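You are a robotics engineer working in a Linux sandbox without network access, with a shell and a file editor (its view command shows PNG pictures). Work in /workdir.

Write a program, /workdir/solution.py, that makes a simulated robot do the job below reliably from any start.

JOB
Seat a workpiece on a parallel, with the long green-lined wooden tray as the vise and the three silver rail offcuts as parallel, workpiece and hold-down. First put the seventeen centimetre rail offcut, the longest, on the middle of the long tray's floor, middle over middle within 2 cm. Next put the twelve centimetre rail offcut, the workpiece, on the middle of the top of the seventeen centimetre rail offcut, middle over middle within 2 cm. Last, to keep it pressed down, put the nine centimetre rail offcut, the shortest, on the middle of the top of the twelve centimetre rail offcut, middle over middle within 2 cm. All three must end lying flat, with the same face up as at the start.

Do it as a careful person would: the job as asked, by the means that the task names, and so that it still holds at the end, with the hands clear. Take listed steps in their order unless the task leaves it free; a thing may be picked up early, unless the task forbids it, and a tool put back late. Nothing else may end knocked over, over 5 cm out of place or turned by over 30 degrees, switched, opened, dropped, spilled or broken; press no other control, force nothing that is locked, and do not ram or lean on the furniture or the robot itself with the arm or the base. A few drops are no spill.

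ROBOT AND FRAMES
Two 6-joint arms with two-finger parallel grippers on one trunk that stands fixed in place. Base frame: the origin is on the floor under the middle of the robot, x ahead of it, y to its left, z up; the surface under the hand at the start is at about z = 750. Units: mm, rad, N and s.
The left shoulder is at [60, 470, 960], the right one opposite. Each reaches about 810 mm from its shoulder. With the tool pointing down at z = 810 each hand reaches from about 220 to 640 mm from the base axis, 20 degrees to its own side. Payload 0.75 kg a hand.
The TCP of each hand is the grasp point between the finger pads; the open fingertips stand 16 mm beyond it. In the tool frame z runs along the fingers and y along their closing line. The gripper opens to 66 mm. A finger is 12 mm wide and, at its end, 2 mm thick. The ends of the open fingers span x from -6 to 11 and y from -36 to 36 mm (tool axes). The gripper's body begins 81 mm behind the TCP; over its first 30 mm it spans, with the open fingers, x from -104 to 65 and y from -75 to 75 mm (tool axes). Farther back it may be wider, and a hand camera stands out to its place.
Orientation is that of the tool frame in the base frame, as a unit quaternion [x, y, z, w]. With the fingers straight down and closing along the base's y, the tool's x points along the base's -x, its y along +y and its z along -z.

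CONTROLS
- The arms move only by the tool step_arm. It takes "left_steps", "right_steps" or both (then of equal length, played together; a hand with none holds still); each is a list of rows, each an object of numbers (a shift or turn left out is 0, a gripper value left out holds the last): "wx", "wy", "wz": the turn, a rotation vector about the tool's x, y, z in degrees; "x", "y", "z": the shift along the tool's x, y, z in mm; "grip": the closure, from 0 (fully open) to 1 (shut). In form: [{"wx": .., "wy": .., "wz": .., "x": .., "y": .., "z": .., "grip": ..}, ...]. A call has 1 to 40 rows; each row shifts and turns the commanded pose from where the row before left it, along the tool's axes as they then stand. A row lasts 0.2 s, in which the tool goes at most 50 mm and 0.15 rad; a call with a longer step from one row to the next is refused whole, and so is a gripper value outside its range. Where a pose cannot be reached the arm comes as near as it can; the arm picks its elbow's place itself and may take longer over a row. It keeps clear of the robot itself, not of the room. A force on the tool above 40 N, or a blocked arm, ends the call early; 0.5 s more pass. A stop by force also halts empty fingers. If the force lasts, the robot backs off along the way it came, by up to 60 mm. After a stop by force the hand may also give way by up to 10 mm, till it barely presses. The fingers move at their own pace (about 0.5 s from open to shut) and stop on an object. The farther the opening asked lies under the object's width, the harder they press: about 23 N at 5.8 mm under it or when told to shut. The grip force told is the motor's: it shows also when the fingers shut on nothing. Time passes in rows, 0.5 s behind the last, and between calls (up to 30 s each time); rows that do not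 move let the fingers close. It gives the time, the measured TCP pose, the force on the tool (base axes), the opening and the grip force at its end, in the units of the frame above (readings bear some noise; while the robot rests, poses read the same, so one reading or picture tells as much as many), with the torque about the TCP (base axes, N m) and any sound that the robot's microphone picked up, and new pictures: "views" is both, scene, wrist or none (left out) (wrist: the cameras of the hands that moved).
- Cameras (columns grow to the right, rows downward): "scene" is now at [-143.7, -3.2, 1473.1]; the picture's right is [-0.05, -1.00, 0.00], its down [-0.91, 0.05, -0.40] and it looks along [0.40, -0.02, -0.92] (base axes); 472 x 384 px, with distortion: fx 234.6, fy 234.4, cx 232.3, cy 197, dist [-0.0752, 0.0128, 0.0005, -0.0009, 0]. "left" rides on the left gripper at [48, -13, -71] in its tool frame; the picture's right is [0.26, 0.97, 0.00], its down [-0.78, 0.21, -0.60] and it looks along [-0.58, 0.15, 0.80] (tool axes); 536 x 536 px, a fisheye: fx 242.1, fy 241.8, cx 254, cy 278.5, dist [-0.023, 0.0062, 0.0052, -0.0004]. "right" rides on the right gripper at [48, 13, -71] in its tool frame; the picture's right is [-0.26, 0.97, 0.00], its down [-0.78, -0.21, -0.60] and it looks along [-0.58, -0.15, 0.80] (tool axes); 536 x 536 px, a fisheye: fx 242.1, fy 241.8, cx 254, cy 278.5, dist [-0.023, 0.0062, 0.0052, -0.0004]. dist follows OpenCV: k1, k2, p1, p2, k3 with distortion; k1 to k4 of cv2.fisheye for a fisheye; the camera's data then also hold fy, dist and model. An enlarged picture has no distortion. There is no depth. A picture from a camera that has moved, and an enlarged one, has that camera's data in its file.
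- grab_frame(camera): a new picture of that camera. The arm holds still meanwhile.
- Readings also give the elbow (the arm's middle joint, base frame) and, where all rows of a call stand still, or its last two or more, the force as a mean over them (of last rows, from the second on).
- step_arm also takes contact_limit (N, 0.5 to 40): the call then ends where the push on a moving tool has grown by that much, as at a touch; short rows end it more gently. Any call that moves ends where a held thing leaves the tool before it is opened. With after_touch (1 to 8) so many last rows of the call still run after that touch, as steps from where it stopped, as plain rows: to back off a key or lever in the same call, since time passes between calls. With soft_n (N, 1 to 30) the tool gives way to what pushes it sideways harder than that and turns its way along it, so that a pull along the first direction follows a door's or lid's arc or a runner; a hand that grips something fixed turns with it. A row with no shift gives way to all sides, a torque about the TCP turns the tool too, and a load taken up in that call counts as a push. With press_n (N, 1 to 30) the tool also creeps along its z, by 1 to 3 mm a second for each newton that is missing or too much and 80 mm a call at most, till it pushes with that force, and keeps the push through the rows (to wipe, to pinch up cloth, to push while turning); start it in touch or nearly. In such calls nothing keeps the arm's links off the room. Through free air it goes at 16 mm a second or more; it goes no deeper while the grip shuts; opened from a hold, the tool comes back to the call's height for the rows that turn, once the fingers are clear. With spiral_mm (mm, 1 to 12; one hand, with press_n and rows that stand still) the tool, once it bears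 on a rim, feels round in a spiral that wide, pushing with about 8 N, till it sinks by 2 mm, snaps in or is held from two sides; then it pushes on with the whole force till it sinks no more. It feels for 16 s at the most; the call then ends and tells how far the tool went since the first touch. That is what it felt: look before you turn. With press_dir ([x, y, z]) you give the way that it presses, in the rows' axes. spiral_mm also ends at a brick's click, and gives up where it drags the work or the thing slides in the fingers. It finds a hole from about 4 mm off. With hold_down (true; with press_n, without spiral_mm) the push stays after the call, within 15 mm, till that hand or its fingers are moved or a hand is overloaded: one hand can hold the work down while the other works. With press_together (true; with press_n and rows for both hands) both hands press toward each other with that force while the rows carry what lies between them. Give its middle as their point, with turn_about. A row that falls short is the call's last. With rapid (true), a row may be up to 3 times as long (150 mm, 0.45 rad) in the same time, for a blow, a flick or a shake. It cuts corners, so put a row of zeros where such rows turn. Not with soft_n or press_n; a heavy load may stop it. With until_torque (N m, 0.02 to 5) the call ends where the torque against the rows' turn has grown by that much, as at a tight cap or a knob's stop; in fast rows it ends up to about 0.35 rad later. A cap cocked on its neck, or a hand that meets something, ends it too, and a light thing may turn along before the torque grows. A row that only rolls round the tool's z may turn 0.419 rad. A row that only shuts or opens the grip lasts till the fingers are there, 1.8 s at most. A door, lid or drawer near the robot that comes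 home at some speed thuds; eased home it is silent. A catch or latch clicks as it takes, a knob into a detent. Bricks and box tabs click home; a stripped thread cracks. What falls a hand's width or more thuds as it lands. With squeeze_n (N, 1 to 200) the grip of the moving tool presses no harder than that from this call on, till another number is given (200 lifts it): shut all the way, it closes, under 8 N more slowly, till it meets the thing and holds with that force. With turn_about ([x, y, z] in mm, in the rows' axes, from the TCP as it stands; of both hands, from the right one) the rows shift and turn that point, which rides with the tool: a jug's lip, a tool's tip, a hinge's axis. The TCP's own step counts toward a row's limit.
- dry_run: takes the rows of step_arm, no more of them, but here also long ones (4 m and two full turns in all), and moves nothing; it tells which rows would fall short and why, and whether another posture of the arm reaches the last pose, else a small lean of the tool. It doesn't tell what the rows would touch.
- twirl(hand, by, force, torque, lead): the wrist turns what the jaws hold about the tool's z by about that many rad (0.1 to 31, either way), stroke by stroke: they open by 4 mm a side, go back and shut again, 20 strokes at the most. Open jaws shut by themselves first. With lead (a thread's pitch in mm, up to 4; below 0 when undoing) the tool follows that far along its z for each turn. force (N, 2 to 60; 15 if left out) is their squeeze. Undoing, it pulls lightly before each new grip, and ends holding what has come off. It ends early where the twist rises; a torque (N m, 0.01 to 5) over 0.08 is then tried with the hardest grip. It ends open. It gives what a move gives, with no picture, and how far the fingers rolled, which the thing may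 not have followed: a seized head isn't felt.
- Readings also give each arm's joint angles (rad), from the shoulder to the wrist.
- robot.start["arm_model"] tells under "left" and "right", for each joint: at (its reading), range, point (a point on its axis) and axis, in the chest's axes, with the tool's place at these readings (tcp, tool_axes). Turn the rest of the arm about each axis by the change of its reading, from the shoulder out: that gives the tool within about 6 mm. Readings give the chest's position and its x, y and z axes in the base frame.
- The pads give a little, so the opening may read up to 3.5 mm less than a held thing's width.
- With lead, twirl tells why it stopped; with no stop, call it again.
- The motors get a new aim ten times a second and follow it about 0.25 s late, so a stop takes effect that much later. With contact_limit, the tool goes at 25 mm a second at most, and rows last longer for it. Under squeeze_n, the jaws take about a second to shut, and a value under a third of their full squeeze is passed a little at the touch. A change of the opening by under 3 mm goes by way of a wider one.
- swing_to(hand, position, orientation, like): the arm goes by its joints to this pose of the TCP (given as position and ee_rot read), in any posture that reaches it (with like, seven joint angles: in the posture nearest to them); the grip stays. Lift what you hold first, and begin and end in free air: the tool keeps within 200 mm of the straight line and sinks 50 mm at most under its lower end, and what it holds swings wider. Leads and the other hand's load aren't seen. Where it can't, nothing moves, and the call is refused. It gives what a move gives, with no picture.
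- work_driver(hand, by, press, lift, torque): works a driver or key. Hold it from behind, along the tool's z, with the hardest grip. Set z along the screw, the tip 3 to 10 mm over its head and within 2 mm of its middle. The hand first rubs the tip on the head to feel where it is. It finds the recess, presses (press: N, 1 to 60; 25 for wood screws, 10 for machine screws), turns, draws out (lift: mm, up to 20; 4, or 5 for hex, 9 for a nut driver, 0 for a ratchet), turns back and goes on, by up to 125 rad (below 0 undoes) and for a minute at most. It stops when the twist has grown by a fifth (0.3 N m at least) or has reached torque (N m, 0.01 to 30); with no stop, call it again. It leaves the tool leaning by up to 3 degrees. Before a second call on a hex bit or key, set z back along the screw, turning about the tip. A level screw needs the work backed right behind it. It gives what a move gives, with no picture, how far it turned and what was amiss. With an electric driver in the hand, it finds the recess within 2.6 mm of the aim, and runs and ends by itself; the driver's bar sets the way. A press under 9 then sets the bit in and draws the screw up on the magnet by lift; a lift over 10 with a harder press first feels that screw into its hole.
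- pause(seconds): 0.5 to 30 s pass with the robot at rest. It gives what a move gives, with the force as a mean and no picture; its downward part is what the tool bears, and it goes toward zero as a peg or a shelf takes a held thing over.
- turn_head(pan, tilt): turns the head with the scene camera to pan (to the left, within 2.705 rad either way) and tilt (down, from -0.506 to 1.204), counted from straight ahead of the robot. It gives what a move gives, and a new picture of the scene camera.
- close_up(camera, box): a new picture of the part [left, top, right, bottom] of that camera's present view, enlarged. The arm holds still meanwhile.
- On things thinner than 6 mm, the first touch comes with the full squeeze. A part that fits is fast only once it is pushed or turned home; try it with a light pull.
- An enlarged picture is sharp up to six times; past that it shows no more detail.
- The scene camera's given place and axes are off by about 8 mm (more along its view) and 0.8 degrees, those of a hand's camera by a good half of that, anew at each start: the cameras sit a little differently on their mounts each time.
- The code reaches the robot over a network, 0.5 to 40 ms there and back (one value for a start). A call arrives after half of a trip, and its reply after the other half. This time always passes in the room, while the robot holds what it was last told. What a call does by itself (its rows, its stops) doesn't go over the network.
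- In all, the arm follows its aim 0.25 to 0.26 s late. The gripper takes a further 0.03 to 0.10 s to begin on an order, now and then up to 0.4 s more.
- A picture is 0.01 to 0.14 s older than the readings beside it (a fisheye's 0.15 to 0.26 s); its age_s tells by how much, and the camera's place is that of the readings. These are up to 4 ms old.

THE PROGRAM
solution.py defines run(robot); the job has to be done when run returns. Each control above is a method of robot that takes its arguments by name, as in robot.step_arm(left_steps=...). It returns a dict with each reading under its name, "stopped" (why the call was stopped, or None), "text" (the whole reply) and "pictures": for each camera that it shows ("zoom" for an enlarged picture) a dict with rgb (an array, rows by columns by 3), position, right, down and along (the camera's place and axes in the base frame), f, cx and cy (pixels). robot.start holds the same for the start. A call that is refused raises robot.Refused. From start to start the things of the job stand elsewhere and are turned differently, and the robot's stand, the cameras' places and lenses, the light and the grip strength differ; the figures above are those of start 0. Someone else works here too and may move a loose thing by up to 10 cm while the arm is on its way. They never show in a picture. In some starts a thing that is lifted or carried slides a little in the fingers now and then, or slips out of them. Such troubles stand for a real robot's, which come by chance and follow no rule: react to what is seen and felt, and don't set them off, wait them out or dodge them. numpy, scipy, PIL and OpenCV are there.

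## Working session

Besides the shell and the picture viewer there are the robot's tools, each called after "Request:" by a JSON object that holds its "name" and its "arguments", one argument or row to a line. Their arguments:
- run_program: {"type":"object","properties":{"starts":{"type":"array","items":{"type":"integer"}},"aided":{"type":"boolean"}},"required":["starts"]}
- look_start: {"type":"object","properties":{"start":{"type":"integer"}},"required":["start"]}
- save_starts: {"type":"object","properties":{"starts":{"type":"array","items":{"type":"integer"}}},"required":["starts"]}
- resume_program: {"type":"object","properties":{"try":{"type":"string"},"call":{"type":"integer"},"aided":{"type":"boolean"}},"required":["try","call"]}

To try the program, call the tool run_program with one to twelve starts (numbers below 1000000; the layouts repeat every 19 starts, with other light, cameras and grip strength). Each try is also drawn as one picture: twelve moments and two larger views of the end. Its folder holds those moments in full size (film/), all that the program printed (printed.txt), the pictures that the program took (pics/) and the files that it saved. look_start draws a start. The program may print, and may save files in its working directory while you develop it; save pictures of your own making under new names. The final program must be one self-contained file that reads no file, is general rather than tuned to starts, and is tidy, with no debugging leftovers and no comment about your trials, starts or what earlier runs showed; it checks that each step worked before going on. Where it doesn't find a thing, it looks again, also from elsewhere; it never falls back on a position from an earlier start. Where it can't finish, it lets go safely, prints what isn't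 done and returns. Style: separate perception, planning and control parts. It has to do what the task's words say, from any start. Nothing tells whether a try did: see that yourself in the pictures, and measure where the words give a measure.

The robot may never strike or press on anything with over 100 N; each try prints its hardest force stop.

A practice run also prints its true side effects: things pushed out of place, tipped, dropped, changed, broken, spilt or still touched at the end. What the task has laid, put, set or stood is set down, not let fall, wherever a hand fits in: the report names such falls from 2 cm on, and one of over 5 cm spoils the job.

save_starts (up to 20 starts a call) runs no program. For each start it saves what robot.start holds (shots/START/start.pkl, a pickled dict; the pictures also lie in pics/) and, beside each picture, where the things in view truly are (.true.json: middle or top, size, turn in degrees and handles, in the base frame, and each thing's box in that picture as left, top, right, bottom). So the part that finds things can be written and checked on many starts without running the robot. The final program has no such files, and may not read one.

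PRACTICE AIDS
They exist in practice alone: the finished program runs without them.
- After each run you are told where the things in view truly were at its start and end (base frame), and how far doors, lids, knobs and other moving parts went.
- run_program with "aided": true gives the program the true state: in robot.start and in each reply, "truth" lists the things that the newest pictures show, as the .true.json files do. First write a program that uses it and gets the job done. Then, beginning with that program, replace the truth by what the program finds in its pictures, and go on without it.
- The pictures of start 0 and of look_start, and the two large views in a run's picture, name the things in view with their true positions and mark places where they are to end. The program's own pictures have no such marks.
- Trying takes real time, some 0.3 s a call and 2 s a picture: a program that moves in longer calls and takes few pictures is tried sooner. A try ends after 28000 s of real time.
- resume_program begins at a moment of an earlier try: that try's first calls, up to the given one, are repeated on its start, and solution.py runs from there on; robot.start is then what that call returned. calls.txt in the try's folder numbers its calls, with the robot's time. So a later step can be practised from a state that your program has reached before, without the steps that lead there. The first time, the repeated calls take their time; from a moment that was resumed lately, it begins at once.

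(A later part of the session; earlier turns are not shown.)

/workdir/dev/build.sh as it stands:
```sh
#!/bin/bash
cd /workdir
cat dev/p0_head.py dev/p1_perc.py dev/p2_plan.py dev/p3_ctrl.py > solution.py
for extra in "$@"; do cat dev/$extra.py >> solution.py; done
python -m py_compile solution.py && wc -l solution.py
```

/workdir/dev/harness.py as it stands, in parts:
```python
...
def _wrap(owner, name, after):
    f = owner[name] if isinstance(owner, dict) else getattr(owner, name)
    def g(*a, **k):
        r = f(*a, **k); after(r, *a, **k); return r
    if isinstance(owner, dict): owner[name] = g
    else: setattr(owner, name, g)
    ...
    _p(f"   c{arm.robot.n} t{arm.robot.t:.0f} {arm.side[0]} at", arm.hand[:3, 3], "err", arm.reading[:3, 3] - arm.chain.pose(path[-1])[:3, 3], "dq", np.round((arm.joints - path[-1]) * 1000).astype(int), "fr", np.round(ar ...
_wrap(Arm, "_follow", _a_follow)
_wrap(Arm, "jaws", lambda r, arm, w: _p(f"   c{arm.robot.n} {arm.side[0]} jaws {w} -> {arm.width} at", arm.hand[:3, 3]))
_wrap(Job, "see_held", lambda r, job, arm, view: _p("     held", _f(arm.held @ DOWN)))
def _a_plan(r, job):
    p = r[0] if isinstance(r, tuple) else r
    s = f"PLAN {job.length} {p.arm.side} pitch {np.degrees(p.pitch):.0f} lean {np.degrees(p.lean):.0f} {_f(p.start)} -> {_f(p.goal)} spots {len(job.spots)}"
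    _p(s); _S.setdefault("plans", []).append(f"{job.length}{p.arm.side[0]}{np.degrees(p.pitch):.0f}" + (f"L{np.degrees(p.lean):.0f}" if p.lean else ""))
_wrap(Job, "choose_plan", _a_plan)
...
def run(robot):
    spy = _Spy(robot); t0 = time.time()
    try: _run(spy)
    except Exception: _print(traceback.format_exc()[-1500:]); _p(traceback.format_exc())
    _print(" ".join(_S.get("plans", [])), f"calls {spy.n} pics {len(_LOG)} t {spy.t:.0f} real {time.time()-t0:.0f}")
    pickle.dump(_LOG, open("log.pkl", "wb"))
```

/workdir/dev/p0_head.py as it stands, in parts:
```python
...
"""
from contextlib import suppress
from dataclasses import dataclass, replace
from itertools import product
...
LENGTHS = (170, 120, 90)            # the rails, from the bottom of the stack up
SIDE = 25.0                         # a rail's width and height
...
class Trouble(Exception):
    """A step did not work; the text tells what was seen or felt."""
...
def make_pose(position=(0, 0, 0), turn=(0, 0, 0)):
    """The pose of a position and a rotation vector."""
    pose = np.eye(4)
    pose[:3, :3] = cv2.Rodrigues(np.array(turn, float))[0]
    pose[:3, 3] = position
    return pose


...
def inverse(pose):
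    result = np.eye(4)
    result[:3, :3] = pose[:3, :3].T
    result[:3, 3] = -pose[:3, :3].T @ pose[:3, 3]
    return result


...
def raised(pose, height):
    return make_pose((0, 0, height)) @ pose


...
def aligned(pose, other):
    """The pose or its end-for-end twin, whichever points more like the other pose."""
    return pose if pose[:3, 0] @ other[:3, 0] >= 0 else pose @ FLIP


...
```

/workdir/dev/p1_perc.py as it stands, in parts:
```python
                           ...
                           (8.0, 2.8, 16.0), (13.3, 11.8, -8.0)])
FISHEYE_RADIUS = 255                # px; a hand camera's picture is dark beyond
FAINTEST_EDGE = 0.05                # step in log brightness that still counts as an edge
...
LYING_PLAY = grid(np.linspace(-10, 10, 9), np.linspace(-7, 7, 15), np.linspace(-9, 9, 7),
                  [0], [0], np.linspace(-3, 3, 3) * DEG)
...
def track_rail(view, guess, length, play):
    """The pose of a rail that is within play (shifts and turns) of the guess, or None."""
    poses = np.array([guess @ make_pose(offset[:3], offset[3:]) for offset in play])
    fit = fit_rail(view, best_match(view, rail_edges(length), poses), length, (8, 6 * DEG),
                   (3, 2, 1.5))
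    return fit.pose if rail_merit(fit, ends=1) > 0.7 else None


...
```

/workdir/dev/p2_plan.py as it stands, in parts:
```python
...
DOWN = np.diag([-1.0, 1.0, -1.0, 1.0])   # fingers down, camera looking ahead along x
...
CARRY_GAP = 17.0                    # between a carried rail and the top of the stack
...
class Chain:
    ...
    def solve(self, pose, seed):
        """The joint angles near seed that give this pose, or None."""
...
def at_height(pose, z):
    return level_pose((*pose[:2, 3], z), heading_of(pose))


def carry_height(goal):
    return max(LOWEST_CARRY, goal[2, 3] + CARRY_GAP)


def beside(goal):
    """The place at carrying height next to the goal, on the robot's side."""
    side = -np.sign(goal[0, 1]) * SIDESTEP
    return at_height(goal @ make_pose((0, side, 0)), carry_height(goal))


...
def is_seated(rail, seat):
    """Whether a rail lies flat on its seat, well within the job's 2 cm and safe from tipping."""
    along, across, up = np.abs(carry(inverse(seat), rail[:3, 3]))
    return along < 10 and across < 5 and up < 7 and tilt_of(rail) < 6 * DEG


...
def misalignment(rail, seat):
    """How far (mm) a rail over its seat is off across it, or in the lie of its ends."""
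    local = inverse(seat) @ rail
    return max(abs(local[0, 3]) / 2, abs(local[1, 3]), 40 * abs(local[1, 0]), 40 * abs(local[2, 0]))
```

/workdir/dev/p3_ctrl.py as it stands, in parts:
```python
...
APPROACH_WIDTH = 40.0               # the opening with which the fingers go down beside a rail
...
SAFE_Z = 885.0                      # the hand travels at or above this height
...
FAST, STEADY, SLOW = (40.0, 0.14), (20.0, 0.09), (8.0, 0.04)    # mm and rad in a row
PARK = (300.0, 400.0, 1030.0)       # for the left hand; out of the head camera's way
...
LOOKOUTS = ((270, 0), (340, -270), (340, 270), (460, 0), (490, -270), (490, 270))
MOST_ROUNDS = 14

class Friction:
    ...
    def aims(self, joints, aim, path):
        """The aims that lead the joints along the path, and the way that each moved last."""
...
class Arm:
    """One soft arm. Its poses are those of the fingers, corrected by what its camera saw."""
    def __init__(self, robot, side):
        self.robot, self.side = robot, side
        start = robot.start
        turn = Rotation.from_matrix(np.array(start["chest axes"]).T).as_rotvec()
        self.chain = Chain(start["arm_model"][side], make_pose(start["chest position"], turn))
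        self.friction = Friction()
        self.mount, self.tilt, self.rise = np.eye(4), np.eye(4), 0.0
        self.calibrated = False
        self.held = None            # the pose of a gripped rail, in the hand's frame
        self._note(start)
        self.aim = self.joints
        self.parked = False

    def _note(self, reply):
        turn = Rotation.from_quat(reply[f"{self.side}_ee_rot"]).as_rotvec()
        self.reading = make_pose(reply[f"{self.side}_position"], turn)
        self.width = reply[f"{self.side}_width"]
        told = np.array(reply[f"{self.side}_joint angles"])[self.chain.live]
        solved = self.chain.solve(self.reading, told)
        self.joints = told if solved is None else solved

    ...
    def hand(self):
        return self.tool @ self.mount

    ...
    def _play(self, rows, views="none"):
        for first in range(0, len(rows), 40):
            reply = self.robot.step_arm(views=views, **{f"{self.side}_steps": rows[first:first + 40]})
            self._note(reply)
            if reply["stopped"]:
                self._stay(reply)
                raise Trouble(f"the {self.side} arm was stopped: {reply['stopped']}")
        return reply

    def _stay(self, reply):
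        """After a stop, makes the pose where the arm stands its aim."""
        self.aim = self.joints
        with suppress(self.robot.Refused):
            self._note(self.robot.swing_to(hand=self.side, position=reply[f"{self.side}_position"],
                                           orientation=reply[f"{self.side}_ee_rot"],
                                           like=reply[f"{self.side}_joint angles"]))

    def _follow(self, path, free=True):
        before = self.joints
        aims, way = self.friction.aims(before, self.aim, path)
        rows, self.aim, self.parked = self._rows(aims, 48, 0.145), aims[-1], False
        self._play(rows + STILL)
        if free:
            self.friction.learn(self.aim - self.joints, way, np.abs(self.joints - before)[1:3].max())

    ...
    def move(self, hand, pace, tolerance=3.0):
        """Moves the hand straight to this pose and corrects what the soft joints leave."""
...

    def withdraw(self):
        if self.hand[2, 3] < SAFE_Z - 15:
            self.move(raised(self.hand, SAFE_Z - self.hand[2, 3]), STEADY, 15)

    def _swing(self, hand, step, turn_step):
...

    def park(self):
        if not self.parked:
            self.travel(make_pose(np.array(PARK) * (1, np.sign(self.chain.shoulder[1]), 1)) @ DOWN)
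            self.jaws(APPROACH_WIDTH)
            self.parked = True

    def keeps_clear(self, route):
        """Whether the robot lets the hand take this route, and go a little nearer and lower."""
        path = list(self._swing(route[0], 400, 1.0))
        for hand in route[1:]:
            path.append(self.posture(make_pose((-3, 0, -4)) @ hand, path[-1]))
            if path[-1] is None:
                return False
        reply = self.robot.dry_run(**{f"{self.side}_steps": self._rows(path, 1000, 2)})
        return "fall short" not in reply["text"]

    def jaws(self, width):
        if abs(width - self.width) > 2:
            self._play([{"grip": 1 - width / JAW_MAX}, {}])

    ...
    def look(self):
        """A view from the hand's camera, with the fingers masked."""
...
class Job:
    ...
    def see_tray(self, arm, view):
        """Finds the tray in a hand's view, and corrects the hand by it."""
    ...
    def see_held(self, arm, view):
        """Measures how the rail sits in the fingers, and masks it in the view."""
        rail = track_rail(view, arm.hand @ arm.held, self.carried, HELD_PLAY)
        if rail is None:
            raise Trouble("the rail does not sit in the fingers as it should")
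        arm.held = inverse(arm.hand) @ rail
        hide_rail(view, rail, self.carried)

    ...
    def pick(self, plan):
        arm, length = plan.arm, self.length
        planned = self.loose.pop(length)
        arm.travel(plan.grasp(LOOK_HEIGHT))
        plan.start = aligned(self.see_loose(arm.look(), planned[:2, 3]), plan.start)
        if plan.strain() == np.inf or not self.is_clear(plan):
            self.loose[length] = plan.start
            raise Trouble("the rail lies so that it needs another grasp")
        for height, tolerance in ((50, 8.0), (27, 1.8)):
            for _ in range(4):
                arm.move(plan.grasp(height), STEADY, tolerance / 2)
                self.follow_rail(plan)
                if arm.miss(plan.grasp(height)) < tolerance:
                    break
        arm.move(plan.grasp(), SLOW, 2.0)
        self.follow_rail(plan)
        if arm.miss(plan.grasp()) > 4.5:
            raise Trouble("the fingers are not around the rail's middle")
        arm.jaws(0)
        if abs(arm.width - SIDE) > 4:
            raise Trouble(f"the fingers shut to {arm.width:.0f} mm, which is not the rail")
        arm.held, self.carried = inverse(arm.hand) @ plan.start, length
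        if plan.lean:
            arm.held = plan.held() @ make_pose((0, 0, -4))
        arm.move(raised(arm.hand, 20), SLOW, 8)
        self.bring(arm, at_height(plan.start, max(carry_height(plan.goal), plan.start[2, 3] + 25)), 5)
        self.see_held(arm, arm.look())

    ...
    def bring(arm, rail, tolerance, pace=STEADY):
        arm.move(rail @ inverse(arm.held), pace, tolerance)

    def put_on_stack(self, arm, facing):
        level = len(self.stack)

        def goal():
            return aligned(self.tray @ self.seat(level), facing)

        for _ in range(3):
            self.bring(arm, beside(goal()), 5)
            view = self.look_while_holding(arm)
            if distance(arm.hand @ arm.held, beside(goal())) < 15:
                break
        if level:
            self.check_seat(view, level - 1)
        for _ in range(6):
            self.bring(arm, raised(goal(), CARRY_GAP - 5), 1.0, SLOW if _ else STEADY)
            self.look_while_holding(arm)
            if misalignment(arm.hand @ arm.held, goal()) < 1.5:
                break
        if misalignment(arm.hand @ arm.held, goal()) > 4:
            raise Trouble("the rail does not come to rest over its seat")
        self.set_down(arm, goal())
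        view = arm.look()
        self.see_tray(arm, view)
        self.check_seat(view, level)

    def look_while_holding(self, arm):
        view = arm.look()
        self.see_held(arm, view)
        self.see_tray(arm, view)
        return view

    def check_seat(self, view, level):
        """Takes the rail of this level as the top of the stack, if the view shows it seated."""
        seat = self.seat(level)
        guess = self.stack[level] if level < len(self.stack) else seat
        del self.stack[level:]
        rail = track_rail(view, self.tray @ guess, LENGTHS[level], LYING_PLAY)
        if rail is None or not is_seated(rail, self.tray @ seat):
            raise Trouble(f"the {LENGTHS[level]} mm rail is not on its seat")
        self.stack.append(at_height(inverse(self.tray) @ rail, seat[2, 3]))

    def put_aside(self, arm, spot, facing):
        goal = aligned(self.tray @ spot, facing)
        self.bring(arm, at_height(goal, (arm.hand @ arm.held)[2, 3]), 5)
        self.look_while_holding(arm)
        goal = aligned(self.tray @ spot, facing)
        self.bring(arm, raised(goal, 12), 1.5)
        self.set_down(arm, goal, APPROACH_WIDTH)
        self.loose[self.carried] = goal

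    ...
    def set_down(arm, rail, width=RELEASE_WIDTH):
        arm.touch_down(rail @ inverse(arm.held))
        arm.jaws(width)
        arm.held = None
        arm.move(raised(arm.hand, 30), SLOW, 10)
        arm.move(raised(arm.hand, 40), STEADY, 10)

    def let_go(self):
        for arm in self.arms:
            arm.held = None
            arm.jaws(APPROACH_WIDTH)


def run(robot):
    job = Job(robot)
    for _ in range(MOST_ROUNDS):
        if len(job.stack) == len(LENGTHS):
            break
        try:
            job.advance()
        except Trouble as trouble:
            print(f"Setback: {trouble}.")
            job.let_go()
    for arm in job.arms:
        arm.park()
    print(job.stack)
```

View /workdir/dev/a.png

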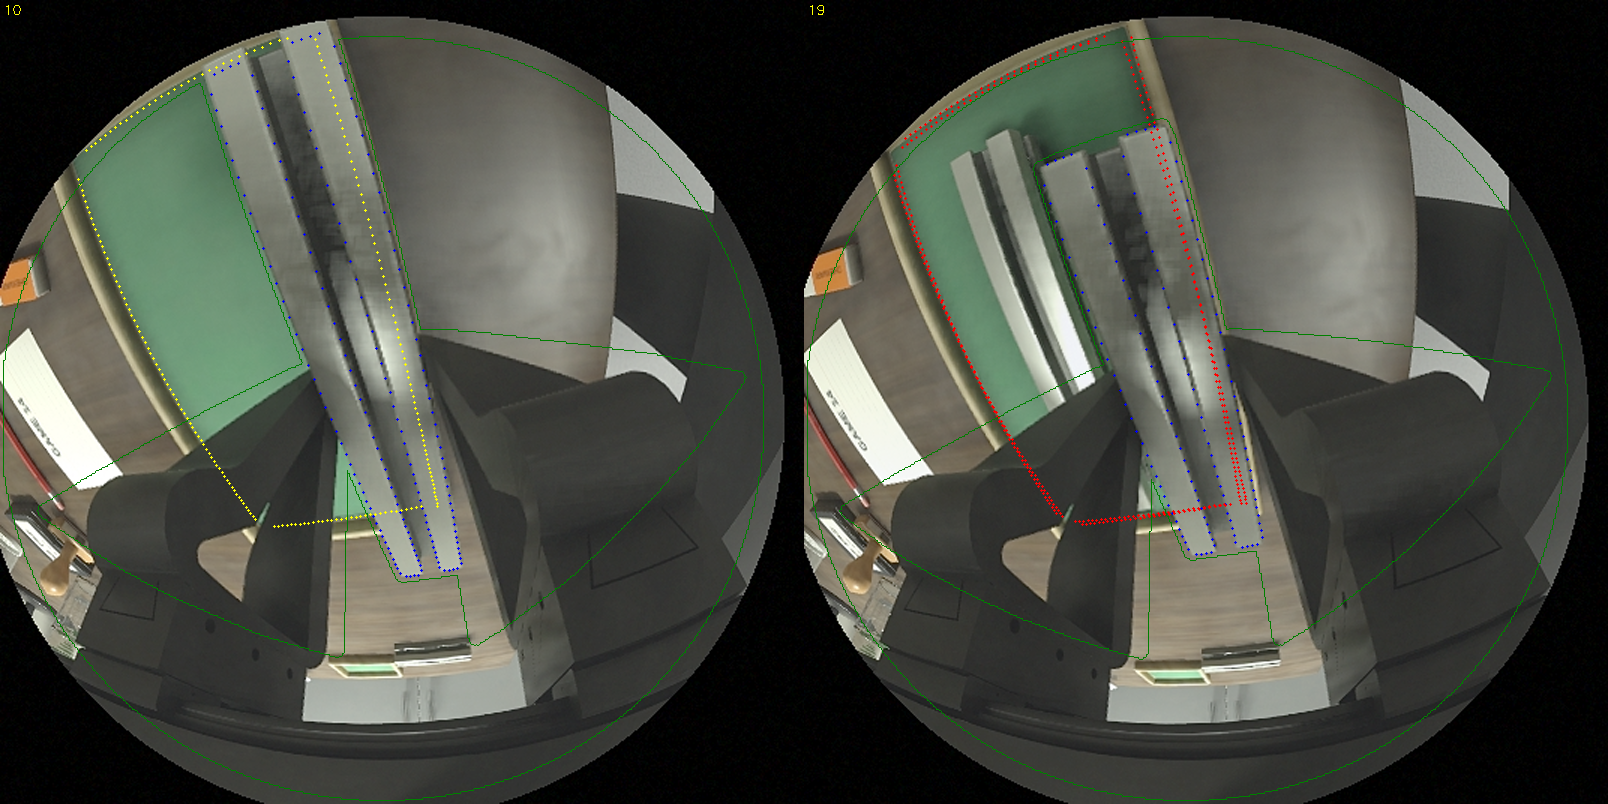

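```bash
cd /workdir; python - <<'E'
s=open('dev/p1_perc.py').read()
s=s.replace("FISHEYE_RADIUS = 255 ","FISHEYE_RADIUS = 262 ")
open('dev/p1_perc.py','w').write(s)
s=open('dev/p0_head.py').read()
s=s.replace("from contextlib import suppress\n","")
open('dev/p0_head.py','w').write(s)
s=open('dev/p3_ctrl.py').read()
i=s.index('    def _stay(');j=s.index('    def _follow(')
s=s[:i]+s[j:]
s=s.replace("                self._stay(reply)\n","                self.aim = self.joints\n")
s=s.replace('''    def withdraw(self):
        if self.hand[2, 3] < SAFE_Z - 15:
            self.move(raised(self.hand, SAFE_Z - self.hand[2, 3]), STEADY, 15)
''','''    def withdraw(self, z=SAFE_Z):
        if self.hand[2, 3] < z - 15:
            self.move(raised(self.hand, z - self.hand[2, 3]), STEADY, 25)
''')
i=s.index('    def park(');j=s.index('    def keeps_clear(')
s=s[:i]+'''    def park(self):
        """Takes the hand out of the way. An absolute move, so the aim is known exactly again."""
        if self.parked:
            return
        self.withdraw(SAFE_Z + 25)
        pose = make_pose(np.array(PARK) * (1, np.sign(self.chain.shoulder[1]), 1)) @ DOWN
        self.aim, like = self.chain.solve(pose, self.chain.rest), np.zeros(7)
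        like[self.chain.live] = self.aim
        self._note(self.robot.swing_to(hand=self.side, position=pose[:3, 3].tolist(),
                                       orientation=[0, 1, 0, 0], like=like.tolist()))
        self.jaws(APPROACH_WIDTH)
        self.parked = True

'''+s[j:]
i=s.index('    def put_on_stack(');j=s.index('    def check_seat(')
s=s[:i]+'''    def put_on_stack(self, arm, facing):
        level = len(self.stack)

        def goal():
            return aligned(self.tray @ self.seat(level), facing)

        self.bring(arm, beside(goal()), 6)
        side_view = arm.look()
        self.see_held(arm, side_view)
        gap, pace = carry_height(goal()) - goal()[2, 3], STEADY
        for _ in range(6):
            self.bring(arm, raised(goal(), gap), 1.2, pace)
            self.look_while_holding(arm)
            off = misalignment(arm.hand @ arm.held, goal())
            if off < 1.5 and gap < CARRY_GAP + 1:
                break
            if off < 10:
                gap, pace = 11.0, SLOW
        if off > 4:
            raise Trouble("the rail does not come to rest over its seat")
        if level:
            self.confirm_support(side_view)
        self.set_down(arm, goal())
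        view = arm.look()
        self.see_tray(arm, view)
        self.check_seat(view)

    def look_while_holding(self, arm):
        view = arm.look()
        self.see_held(arm, view)
        self.see_tray(arm, view)

    def confirm_support(self, view):
        """Makes sure that the top rail of the stack still lies where it was put."""
        length, known = LENGTHS[len(self.stack) - 1], self.tray @ self.stack[-1]
        rail = track_rail(view, known, length, LYING_PLAY)
        if rail is None or not is_seated(rail, known):
            self.stack.pop()
            raise Trouble(f"the {length} mm rail has left its seat")

'''+s[j:]
i=s.index('    def check_seat(');j=s.index('    def put_aside(')
s=s[:i]+'''    def check_seat(self, view):
        """Counts the rail that is due as part of the stack, if the view shows it seated."""
        seat = self.seat(len(self.stack))
        rail = track_rail(view, self.tray @ seat, self.length, LYING_PLAY)
        if rail is None or not is_seated(rail, self.tray @ seat):
            raise Trouble(f"the {self.length} mm rail is not on its seat")
        self.stack.append(at_height(inverse(self.tray) @ rail, seat[2, 3]))

'''+s[j:]
i=s.index('    def let_go(');j=s.index('def run(')
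s=s[:i]+'''    def let_go(self):
        for arm in self.arms:
            if arm.held is not None and arm.width > SIDE - 6:
                now = arm.hand @ arm.held
                self.bring(arm, at_height(now, now[2, 3] + 15), 6)
                self.bring(arm, at_height(self.origin, now[2, 3] + 15), 3)
                self.bring(arm, raised(self.origin, 12), 2)
                self.set_down(arm, self.origin, APPROACH_WIDTH)
            arm.held = None
            arm.jaws(APPROACH_WIDTH)


'''+s[j:]
s=s.replace("        arm.held, self.carried = inverse(arm.hand) @ plan.start, length\n","        arm.held, self.carried, self.origin = inverse(arm.hand) @ plan.start, length, plan.start\n")
s=s.replace("MOST_ROUNDS = 14","MOST_ROUNDS = 6")
open('dev/p3_ctrl.py','w').write(s)
s=open('dev/harness.py').read()
s=s.replace('''_wrap(Arm, "_follow", _a_follow)''','''_wrap(Arm, "_follow", _a_follow)
_FR = []
_ff = Arm._follow
def _follow2(arm, path, free=True):
    b, a0 = arm.joints.copy(), arm.aim.copy(); _, way = arm.friction.aims(b, arm.aim, path); _ff(arm, path, free)
    _FR.append(dict(side=arm.side, before=b, aim0=a0, path=np.array(path), way=way, aim=arm.aim.copy(), q=arm.joints.copy(), free=free, held=arm.held is not None, n=arm.robot.n))
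Arm._follow = _follow2''')
s=s.replace('''    pickle.dump(_LOG, open("log.pkl", "wb"))''','''    pickle.dump(_LOG, open("log.pkl", "wb")); pickle.dump(_FR, open("fr.pkl", "wb"))''')
open('dev/harness.py','w').write(s)
E
dev/build.sh harness
```

```text
1212 solution.py
```

Request:
{"name": "run_program", "arguments": {
  "starts": [0,4],
  "aided": true
}}

```text
start 0: the program ran to its end; ended at 353 s after 233 calls; force stops 0; side effects: none; picture: runs/009_start0/film.png
truly, at the start (base frame, mm): seventeen centimetre rail offcut middle [246.0, 83.0, 763.0], turned 0.0 degrees; capture tray top [373.0, -53.0, 755.0], turned 3.0 degrees; twelve centimetre rail offcut middle [285.0, -267.0, 763.0], turned -90.0 degrees; nine centimetre rail offcut middle [333.0, 343.0, 763.0], turned -90.0 degrees; capture tray middle [373.0, -53.0, 758.0], turned 3.0 degrees; eraser middle [515.0, -135.0, 756.0], turned -15.0 degrees; clock minutes button middle [521.0, -209.0, 771.0], slid to -0.0 (shut 0.0, open 3.0); clock start button middle [521.0, -248.0, 771.0], slid to -0.0 (shut 0.0, open 3.0); score card middle [560.0, -40.0, 750.0], turned -86.0 degrees; clock rocker middle [569.0, -270.0, 813.0], turned to -6.0 degrees (shut -6.0, open 6.0); clock reset button middle [521.0, -287.0, 771.0], slid to -0.0 (shut 0.0, open 3.0); chess clock middle [563.0, -270.0, 779.0], turned -90.0 degrees; clock power switch middle [521.0, -335.0, 772.0], slid to 14.0 (shut 0.0, open 14.0); pencil middle [635.0, -40.0, 754.0], turned -96.0 degrees; battery lid middle [610.0, -270.0, 778.0], turned to -0.0 degrees (shut 0.0, open 88.0); sponge middle [550.0, 265.0, 766.0]
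truly, at the end (base frame, mm): seventeen centimetre rail offcut middle [373.0, -52.0, 768.0], turned 3.0 degrees; capture tray top [373.0, -53.0, 755.0], turned 3.0 degrees; twelve centimetre rail offcut middle [373.0, -52.0, 793.0], turned 3.0 degrees; nine centimetre rail offcut middle [338.0, 342.0, 763.0], turned -91.0 degrees; weighing tray middle [430.0, 420.0, 758.0], turned -90.0 degrees; clock power switch middle [521.0, -335.0, 772.0], slid to 14.0 (shut 0.0, open 14.0); kitchen scale tare button middle [564.0, 365.0, 769.0], slid to -0.0 (shut 0.0, open 2.0); clock rocker middle [569.0, -270.0, 813.0], turned to -6.0 degrees (shut -6.0, open 6.0); sponge middle [550.0, 265.0, 766.0]; chess clock middle [563.0, -270.0, 779.0], turned -90.0 degrees; black king middle [608.0, -563.0, 834.0], turned -96.0 degrees; battery lid middle [610.0, -270.0, 778.0], turned to -0.0 degrees (shut 0.0, open 88.0); kitchen scale middle [650.0, 420.0, 759.0], turned -90.0 degrees; eraser middle [515.0, -135.0, 756.0], turned -15.0 degrees; black pawn middle [663.0, -512.0, 813.0], turned -90.0 degrees; capture tray middle [373.0, -53.0, 758.0], turned 3.0 degrees
truly, parts that move: clock minutes button slides from 0 (shut) to 3 (open) mm: -0 at the start, -0 to -0 on the way, -0 at the end; clock start button slides from 0 (shut) to 3 (open) mm: -0 at the start, -0 to -0 on the way, -0 at the end; clock rocker turns from -6 (shut) to 6 (open) degrees: -6 at the start, -6 to -6 on the way, -6 at the end; clock reset button slides from 0 (shut) to 3 (open) mm: -0 at the start, -0 to -0 on the way, -0 at the end; clock power switch slides from 0 (shut) to 14 (open) mm: 14 at the start, 14 to 14 on the way, 14 at the end; battery lid turns from 0 (shut) to 88 (open) degrees: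 -0 at the start, -0 to -0 on the way, -0 at the end; battery lid catch slides from 0 (shut) to 9 (open) mm: 0 at the start, 0 to 0 on the way, 0 at the end; kitchen scale tare button slides from 0 (shut) to 2 (open) mm: -0 at the start, -0 to -0 on the way, -0 at the end
Setback: the right hand stays 9 mm short.
Setback: the 120 mm rail is not on its seat.
Setback: the tray is not where it was.
Setback: the tray is not where it was.
[array([[ 1. ,  0. ,  0. ,  0.2],
       [-0. ,  1. ,  0. ,  0.1],
       [ 0. ,  0. ,  1. , 12.5],
       [ 0. ,  0. ,  0. ,  1. ]]), array([[ 1. , -0. ,  0. ,  1.8],
       [ 0. ,  1. ,  0. ,  1.1],
       [ 0. ,  0. ,  1. , 37.5],
       [ 0. ,  0. ,  0. ,  1. ]])]
170r0 170r0 120r0 120r0 90l5 90l5 calls 233 pics 65 t 353 real 557

start 4: the program ran to its end; ended at 228 s after 159 calls; force stops 0; side effects: none; picture: runs/009_start4/film.png
truly, at the start (base frame, mm): seventeen centimetre rail offcut middle [235.0, -58.0, 763.0], turned 0.0 degrees; capture tray top [380.0, -50.0, 755.0], turned 0.0 degrees; twelve centimetre rail offcut middle [290.0, -374.0, 763.0], turned -90.0 degrees; nine centimetre rail offcut middle [267.0, 185.0, 763.0], turned -90.0 degrees; capture tray middle [380.0, -50.0, 758.0], turned 0.0 degrees; clock rocker middle [569.0, -320.0, 813.0], turned to -6.0 degrees (shut -6.0, open 6.0); clock reset button middle [521.0, -337.0, 771.0], slid to -0.0 (shut 0.0, open 3.0); clock start button middle [521.0, -298.0, 771.0], slid to -0.0 (shut 0.0, open 3.0); chess clock middle [563.0, -320.0, 779.0], turned -90.0 degrees; battery lid catch middle [616.0, -358.0, 781.0], slid to 0.0 (shut 0.0, open 9.0); battery lid middle [610.0, -320.0, 778.0], turned to -0.0 degrees (shut 0.0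, open 88.0); sponge middle [550.0, 215.0, 766.0]; eraser middle [515.0, -185.0, 756.0], turned -15.0 degrees; score card middle [560.0, -90.0, 750.0], turned -86.0 degrees; black king middle [608.0, -613.0, 834.0], turned -96.0 degrees; weighing tray middle [430.0, 370.0, 758.0], turned -90.0 degrees
truly, at the end (base frame, mm): seventeen centimetre rail offcut middle [381.0, -46.0, 768.0], turned 0.0 degrees; capture tray top [380.0, -50.0, 755.0], turned 0.0 degrees; twelve centimetre rail offcut middle [383.0, -46.0, 793.0], turned 180.0 degrees; nine centimetre rail offcut middle [267.0, 185.0, 763.0], turned -90.0 degrees; weighing tray middle [430.0, 370.0, 758.0], turned -90.0 degrees; clock reset button middle [521.0, -337.0, 771.0], slid to -0.0 (shut 0.0, open 3.0); clock rocker middle [569.0, -320.0, 813.0], turned to -6.0 degrees (shut -6.0, open 6.0); chess clock middle [563.0, -320.0, 779.0], turned -90.0 degrees; kitchen scale tare button middle [564.0, 315.0, 769.0], slid to -0.0 (shut 0.0, open 2.0); battery lid middle [610.0, -320.0, 778.0], turned to -0.0 degrees (shut 0.0, open 88.0); eraser middle [515.0, -185.0, 756.0], turned -15.0 degrees; sponge middle [550.0, 215.0, 766.0]; kitchen scale middle [650.0, 370.0, 759.0], turned -90.0 degrees; capture tray middle [380.0, -50.0, 758.0], turned 0.0 degrees
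truly, parts that move: clock rocker turns from -6 (shut) to 6 (open) degrees: -6 at the start, -6 to -6 on the way, -6 at the end; clock reset button slides from 0 (shut) to 3 (open) mm: -0 at the start, -0 to -0 on the way, -0 at the end; clock start button slides from 0 (shut) to 3 (open) mm: -0 at the start, -0 to -0 on the way, -0 at the end; battery lid catch slides from 0 (shut) to 9 (open) mm: 0 at the start, 0 to 0 on the way, 0 at the end; battery lid turns from 0 (shut) to 88 (open) degrees: -0 at the start, -0 to -0 on the way, -0 at the end; clock minutes button slides from 0 (shut) to 3 (open) mm: -0 at the start, -0 to -0 on the way, -0 at the end; kitchen scale tare button slides from 0 (shut) to 2 (open) mm: -0 at the start, -0 to -0 on the way, -0 at the end; clock power switch slides from 0 (shut) to 14 (open) mm: 14 at the start, 14 to 14 on the way, 14 at the end
Setback: the rail has moved.
Setback: the 120 mm rail is not on its seat.
Setback: the rail is not where it was.
Setback: the rail is not where it was.
Setback: the tray is not where it was.
[array([[ 1. ,  0. ,  0. ,  3.5],
       [-0. ,  1. ,  0. , -0.9],
       [ 0. ,  0. ,  1. , 12.5],
       [ 0. ,  0. ,  0. ,  1. ]])]
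170r0 170r0 120r5 120r0 120r0 120r0 calls 159 pics 49 t 228 real 387
```

```bash
cd /workdir; cut -c1-170 runs/009_start0/trace.txt | sed -n '8,32p'; echo ...; grep -v '^   c' runs/009_start0/trace.txt | cut -c1-170 | sed -n '40,140p'
```

```text
PLAN 170 right pitch 0 lean 0 [234.7  75.8 762.5] h90.7 p0.0 -> [360.5 -58.8 761.6] h94.0 p0.0 spots 7
   c10 t14 r at [357.3 -60.1 904.3] err [-3.2 -1.3 -5.7] dq [ 2  3 15  4 -6  5] fr [-22  18  -6  10] w40.1 
  #4 fingers [-2.1 -0.2  4.9]
  #4 tray [370.4 -54.  755. ] h92.1 p0.0 tilt [-2.1 -2.2] rise 2.3 true [373.0, -53.0, 758.0] 3.0
   c12 t18 r at [235.4  77.9 889.6] err [ 0.7 -0.9 -1.4] dq [-1  1  3 -2 -1  0] fr [-23  18  -9  10] w40.1 
  #5 find [170] 170 [242.6  80.3 763.9] h89.5 p-0.5 true [246.0, 83.0, 763.0] 0.0
   dry every row is in reach
   c15 t21 r at [244.2  79.4 818.1] err [ 1.6 -3.8 -4.3] dq [-5 10 -6 -1 16 -8] fr [-32  17  -6  12] w40.1 
   c16 t22 r at [243.9  81.  816.8] err [ 1.3 -2.2 -5.6] dq [-3  9  1 -1  1  2] fr [-36  22  -6  12] w40.1 
   c17 t23 r at [242.3  84.2 821.9] err [-0.3  0.9 -0.5] dq [ 1 -1  3  1 -7 -9] fr [-36  22  -6  12] w40.1 
  #6 trackL 170 [244.4  81.7 763.8] h89.2 p0.3 d [ 1.5 -1.8 -0.1] si1.00/1.0 sl1.00/1.0 fr1.00/1.0 ba1.00/1.0 true [246.0, 83.0, 763.0] 0.0
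   c19 t26 r at [245.3  89.2 804.7] err [0.8 4.4 5.4] dq [ 1 -5 -8  0 -7 -1] fr [-33  23  -1   9] w40.1 
   c20 t27 r at [243.7  80.5 795.3] err [-0.8 -4.1 -4. ] dq [ 0  5  4 -3 12  4] fr [-35  22  -3   8] w40.1 
   c21 t28 r at [245.9  86.7 800. ] err [1.4 2.  0.7] dq [-1  1 -5  1 -6  3] fr [-36  22  -1   7] w40.1 
  #7 trackL 170 [245.   82.4 764.3] h89.0 p-0.1 d [ 0.7 -0.6  0.5] si0.91/1.0 sl1.00/1.0 fr1.00/1.0 ba1.00/1.0 true [246.0, 83.0, 763.0] 0.0
   c23 t31 r at [246.7  86.6 801. ] err [1.6 1.2 1.2] dq [-2  0 -4  0 -3 -2] fr [-36  22   1   7] w40.1 
   c24 t32 r at [244.2  81.9 795.6] err [-0.9 -3.4 -4.2] dq [ 0  4  7 -3  6  2] fr [-36  22  -2   6] w40.1 
   c25 t33 r at [245.5  91.1 807.2] err [0.3 5.6 7.4] dq [  4   3 -31  -3  11   2] fr [-38  23  18   2] w40.1 
PRINT Setback: the right hand stays 9 mm short.
   c25 l jaws 40.0 -> 40.4 at [ 301.3  399.3 1024.6]
   c25 r jaws 40.0 -> 40.1 at [245.5  91.1 807.2]
   c26 t36 r at [243.5  88.2 903.8] err [-1.9 -2.8 -6.2] dq [ -1 -21  62   7 -31  -3] fr [-18  24 -39   5] w40.1 
   c27 r jaws 40.0 -> 40.1 at [ 303.  -398.8 1022.2]
  #9 tray [360.6 -58.8 749. ] h94.0 p-0.0 true [373.0, -53.0, 758.0] 3.0
  #9 find [170, 120, 90] 170 [234.7  75.8 754.7] h90.7 p-0.0 true [246.0, 83.0, 763.0] 0.0
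...
  #22 trackL 170 [372.2 -51.6 766.9] h91.4 p0.2 d [ 0.2  0.1 -0.6] si1.00/1.0 sl0.89/1.0 fr1.00/1.0 ba1.00/1.0 true [373.0, -52.0, 768.0] 3.0
   dry every row is in reach
PLAN 120 right pitch 0 lean 0 [ 276.7 -272.9  762.5] h0.7 p0.0 -> [372.2 -51.6 792.5] h91.4 p0.0 spots 5
  #23 find [120] 120 [ 286.5 -266.3  760.6] h-2.3 p0.2 true [285.0, -267.0, 763.0] -90.0
   dry every row is in reach
  #24 trackL 120 [ 286.8 -267.8  759.4] h-2.8 p1.7 d [ 0.3 -1.5 -1.2] si1.00/1.0 sl1.00/1.0 fr1.00/1.0 ba1.00/1.0 true [285.0, -267.0, 763.0] -90.0
  #25 trackL 120 [ 286.7 -268.1  759.2] h-2.9 p2.2 d [-0.1 -0.3 -0.3] si0.98/1.0 sl1.00/1.0 fr1.00/1.0 ba1.00/1.0 true [285.0, -267.0, 763.0] -90.0
  #26 trackL 120 [ 286.8 -268.1  759.3] h-2.9 p2.1 d [0.1 0.1 0.1] si1.00/1.0 sl1.00/1.0 fr1.00/1.0 ba1.00/1.0 true [285.0, -267.0, 763.0] -90.0
  #27 trackL 120 [ 286.5 -268.7  759.1] h-3.0 p2.4 d [-0.2 -0.6 -0.2] si0.93/0.9 sl0.98/1.0 fr1.00/1.0 ba1.00/1.0 true [285.0, -267.0, 763.0] -90.0
  #28 trackH 120 [ 290.3 -267.4  807.9] h-3.3 p0.8 d [ 4.5  2.5 -1.2] si1.00/0.6 sl0.95/1.0 fr1.00/0.8 ba0.00/1.0 true [285.0, -266.0, 813.0] -90.0
     held [-1.1 -0.3  9.2] h0.4 p0.7
  #29 trackH 120 [321.6 -58.6 808.8] h91.5 p1.4 d [-4.5 -0.1  1.2] si0.97/0.6 sl0.95/1.0 fr1.00/0.9 ba1.00/1.0 true [323.0, -59.0, 810.0] 3.0
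     held [ 3.5 -0.4  8.1] h0.2 p2.3
  #30 trackH 120 [372.1 -50.5 810.8] h91.0 p-1.3 d [0.5 0.6 1.2] si0.78/0.6 sl0.95/1.0 fr1.00/0.8 ba1.00/1.0 true [374.0, -51.0, 812.0] 3.0
     held [3.  0.2 6.9] h0.6 p1.3
  #30 tray [372.  -52.4 755. ] h91.5 p0.0 tilt [-2.2 -3.3] rise 1.0 true [373.0, -53.0, 758.0] 3.0
  #29 trackL 170 [373.  -54.3 764.4] h90.5 p-1.4 d [-2.2 -1.1 -3.1] si1.00/0.5 sl1.00/0.5 fr0.00/0.0 ba1.00/1.0 true [373.0, -52.0, 768.0] 3.0
  #31 tray [372.9 -51.9 755. ] h91.8 p0.0 tilt [-2.  -3.4] rise 0.8 true [373.0, -53.0, 758.0] 3.0
  #31 trackL 120 [372.1 -49.9 796.4] h92.4 p6.0 d [1.8 0.6 3.9] si0.76/1.0 sl0.97/1.0 fr0.38/1.0 ba1.00/1.0 true [373.0, -52.0, 793.0] 3.0
PRINT Setback: the 120 mm rail is not on its seat.
  #33 tray [360.4 -58.7 749.4] h94.0 p-0.0 true [373.0, -53.0, 758.0] 3.0
  #33 find [120, 90] 120 [365.4 -57.5 782.2] h94.0 p-0.0 true [373.0, -52.0, 793.0] 3.0
  #34 find [90] 
  #35 find [90] 90 [316.5 334.3 755.4] h0.3 p-0.1 true [333.0, 343.0, 763.0] -90.0
   dry every row is in reach
PLAN 120 right pitch 0 lean 0 [365.4 -57.5 762.5] h94.0 p0.0 -> [360.1 -58.5 786.9] h93.7 p-0.0 spots 16
  #36 find [120] 120 [372.6 -50.1 795.1] h92.4 p4.3 true [373.0, -52.0, 793.0] 3.0
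   dry every row is in reach
  #37 trackL 120 [372.4 -50.5 792.5] h91.8 p2.2 d [-0.4  0.2 -2.6] si1.00/1.0 sl0.88/1.0 fr0.88/1.0 ba1.00/1.0 true [373.0, -52.0, 793.0] 3.0
  #38 trackL 120 [372.7 -50.9 791.1] h91.5 p1.1 d [-0.3 -0.3 -1.4] si0.98/1.0 sl1.00/1.0 fr1.00/1.0 ba1.00/1.0 true [373.0, -52.0, 793.0] 3.0
  #39 trackL 120 [372.6 -50.8 791.9] h91.4 p1.2 d [0.  0.2 0.8] si0.91/0.9 sl0.98/1.0 fr1.00/1.0 ba1.00/1.0 true [373.0, -52.0, 793.0] 3.0
  #40 trackH 120 [372.9 -52.3 816.7] h90.9 p0.3 d [-0.4 -0.4  0. ] si0.84/0.5 sl1.00/1.0 fr1.00/0.8 ba1.00/1.0 true [374.0, -53.0, 818.0] 3.0
     held [3.  0.2 6.3] h0.4 p0.3
  #41 trackH 120 [312.6 -61.  806.7] h94.4 p1.4 d [ 0.3 -0.1 -0.7] si0.91/0.6 sl0.97/1.0 fr1.00/0.8 ba1.00/1.0 true [314.0, -62.0, 809.0] 6.0
     held [2.7 0.1 7. ] h-0.1 p1.5
  #42 trackH 120 [359.9 -59.1 801.9] h93.6 p-0.1 d [-0.2 -0.  -0.1] si0.73/0.6 sl0.97/1.0 fr1.00/0.8 ba1.00/1.0 true [361.0, -59.0, 804.0] 5.0
     held [2.9 0.1 7.2] h0.1 p1.5
  #42 tray [372.3 -52.5 755. ] h91.3 p0.0 tilt [-2.  -3.1] rise 1.1 true [373.0, -53.0, 758.0] 3.0
  #43 trackH 120 [371.4 -52.5 809.1] h91.4 p0.1 d [-0.   0.3 -0.2] si0.85/0.6 sl1.00/1.0 fr1.00/0.8 ba1.00/1.0 true [373.0, -53.0, 811.0] 3.0
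     held [2.9 0.3 7.3] h0.1 p1.5
  #43 tray [372.3 -52.2 755. ] h91.5 p0.0 tilt [-2.1 -3.2] rise 1.3 true [373.0, -53.0, 758.0] 3.0
  #41 trackL 170 [373.1 -54.  765.9] h90.4 p-1.2 d [-2.1 -0.9 -1.6] si1.00/0.5 sl1.00/0.5 fr0.00/0.0 ba1.00/1.0 true [373.0, -52.0, 768.0] 3.0
  #44 tray [372.8 -52.  755. ] h91.8 p0.0 tilt [-2.1 -3.3] rise 1.0 true [373.0, -53.0, 758.0] 3.0
  #44 trackL 120 [371.7 -50.2 795.1] h91.8 p3.4 d [1.5 1.  2.6] si0.93/1.0 sl0.97/1.0 fr0.00/1.0 ba1.00/1.0 true [373.0, -52.0, 793.0] 3.0
   dry every row is in reach
PLAN 90 left pitch 5 lean 0 [316.5 334.3 762.5] h-179.7 p0.0 -> [371.7 -50.2 817.5] h-88.2 p0.0 spots 16
  #45 fingers None
  #45 tray [369.3 -51.6 755. ] h92.6 p0.0 tilt [0.7 1.2] rise 1.2 true [373.0, -53.0, 758.0] 3.0
  #46 fingers [0.9 3.3 1.4]
  #46 find [90] 90 [331.8 338.  763.3] h-0.6 p0.9 true [333.0, 343.0, 763.0] -90.0
   dry every row is in reach
  #47 trackL 90 [332.7 338.5 762. ] h179.4 p1.4 d [-0.9 -0.5 -1.3] si1.00/1.0 sl1.00/1.0 fr1.00/1.0 ba1.00/1.0 true [333.0, 343.0, 763.0] -90.0
  #48 trackL 90 [333.1 338.9 761.7] h179.3 p1.5 d [-0.5 -0.4 -0.3] si0.90/1.0 sl1.00/1.0 fr1.00/1.0 ba1.00/1.0 true [333.0, 343.0, 763.0] -90.0
  #49 trackL 90 [333.7 339.  762.1] h179.1 p1.5 d [-0.6 -0.1  0.4] si0.82/0.9 sl0.98/1.0 fr1.00/1.0 ba1.00/1.0 true [333.0, 343.0, 763.0] -90.0
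  #50 trackH 90 [334.2 339.7 834.8] h179.2 p2.2 d [ 0.6  0.6 -0.4] si0.67/0.5 sl0.85/1.0 fr1.00/0.8 ba1.00/1.0 true [334.0, 344.0, 836.0] -90.0
     held [4.8 0.1 6.7] h-0.2 p-3.3
  #51 trackH 90 [319.1 -50.6 832.8] h-87.4 p-1.0 d [-0.4  0.4 -0.1] si1.00/0.5 sl0.97/1.0 fr1.00/0.8 ba0.75/1.0 true [317.0, -50.0, 832.0] 4.0
     held [5.2 0.5 6.8] h-0.2 p-4.0
  #52 trackH 90 [369.3 -49.3 834.5] h-87.4 p-0.0 d [ 0.1  0.2 -0.2] si1.00/0.5 sl0.97/1.0 fr1.00/0.8 ba1.00/1.0 true [367.0, -49.0, 834.0] 4.0
     held [5.2 0.7 7. ] h-0.2 p-4.0
  #52 tray [374.4 -53.4 755. ] h92.4 p0.0 tilt [0.7 0.4] rise -0.8 true [373.0, -53.0, 758.0] 3.0
  #53 trackH 90 [372.8 -51.7 827.9] h-87.3 p0.3 d [-0.1 -0.1 -0.2] si1.00/0.5 sl0.97/1.0 fr1.00/0.8 ba1.00/1.0 true [371.0, -51.0, 830.0] 4.0
     held [5.3 0.6 7.2] h-0.1 p-4.0
  #53 tray None true [373.0, -53.0, 758.0] 3.0
  #53 tray None true [373.0, -53.0, 758.0] 3.0
PRINT Setback: the tray is not where it was.
  #55 tray [360.6 -58.7 749.1] h93.9 p-0.0 true [373.0, -53.0, 758.0] 3.0
  #55 find [90] 
  #56 find [90] 
  #57 find [90] 90 [319.7 333.1 755.2] h-0.2 p-0.1 true [336.0, 342.0, 763.0] -90.0
   dry every row is in reach
PLAN 90 left pitch 5 lean 0 [319.7 333.1 762.5] h179.8 p0.0 -> [359.2 -57.  811.6] h-86.0 p0.0 spots 17
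  #58 find [90] 90 [336.6 336.8 760.8] h-1.1 p0.8 true [336.0, 342.0, 763.0] -90.0
   dry every row is in reach
  #59 trackL 90 [336.4 337.5 759.8] h178.9 p0.8 d [ 0.3 -0.7 -1. ] si1.00/1.0 sl1.00/1.0 fr1.00/1.0 ba1.00/1.0 true [336.0, 342.0, 763.0] -90.0
  #60 trackL 90 [336.6 337.5 759.9] h178.8 p0.8 d [-0.2 -0.   0.1] si0.95/1.0 sl1.00/1.0 fr1.00/1.0 ba1.00/1.0 true [336.0, 342.0, 763.0] -90.0
  #61 trackL 90 [336.6 337.5 759.7] h178.6 p1.1 d [ 0.   0.1 -0.1] si0.87/0.9 sl0.98/1.0 fr1.00/1.0 ba1.00/1.0 true [336.0, 342.0, 763.0] -90.0
  #62 trackH 90 [336.2 338.  829.5] h178.4 p2.0 d [ 0.5 -0.9 -0. ] si0.67/0.5 sl0.90/1.0 fr1.00/0.6 ba0.88/1.0 true [336.0, 342.0, 832.0] -91.0
     held [2.8 0.1 8.4] h0.6 p-3.0
  #63 trackH 90 [311.8 -58.7 820.8] h-85.9 p-1.6 d [-0.4  0.6 -3.4] si1.00/0.5 sl1.00/1.0 fr1.00/0.8 ba0.88/1.0 true [310.0, -58.0, 823.0] 5.0
     held [ 3.4  0.8 11.8] h0.4 p-4.3
  #64 trackH 90 [359.6 -56.6 828.4] h-86.3 p0.3 d [-0.5 -0.2 -0. ] si1.00/0.5 sl1.00/1.0 fr1.00/0.8 ba1.00/1.0 true [357.0, -56.0, 830.0] 5.0
     held [ 3.8  0.6 11.7] h0.5 p-4.0
  #64 tray None true [373.0, -53.0, 758.0] 3.0
  #64 tray None true [373.0, -53.0, 758.0] 3.0
PRINT Setback: the tray is not where it was.
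PRINT [array([[ 1. ,  0. ,  0. ,  0.2],
       [-0. ,  1. ,  0. ,  0.1],
       [ 0. ,  0. ,  1. , 12.5],
       [ 0. ,  0. ,  0. ,  1. ]]), array([[ 1. , -0. ,  0. ,  1.8],
       [ 0. ,  1. ,  0. ,  1.1],
       [ 0. ,  0. ,  1. , 37.5],
       [ 0. ,  0. ,  0. ,  1. ]])]
```

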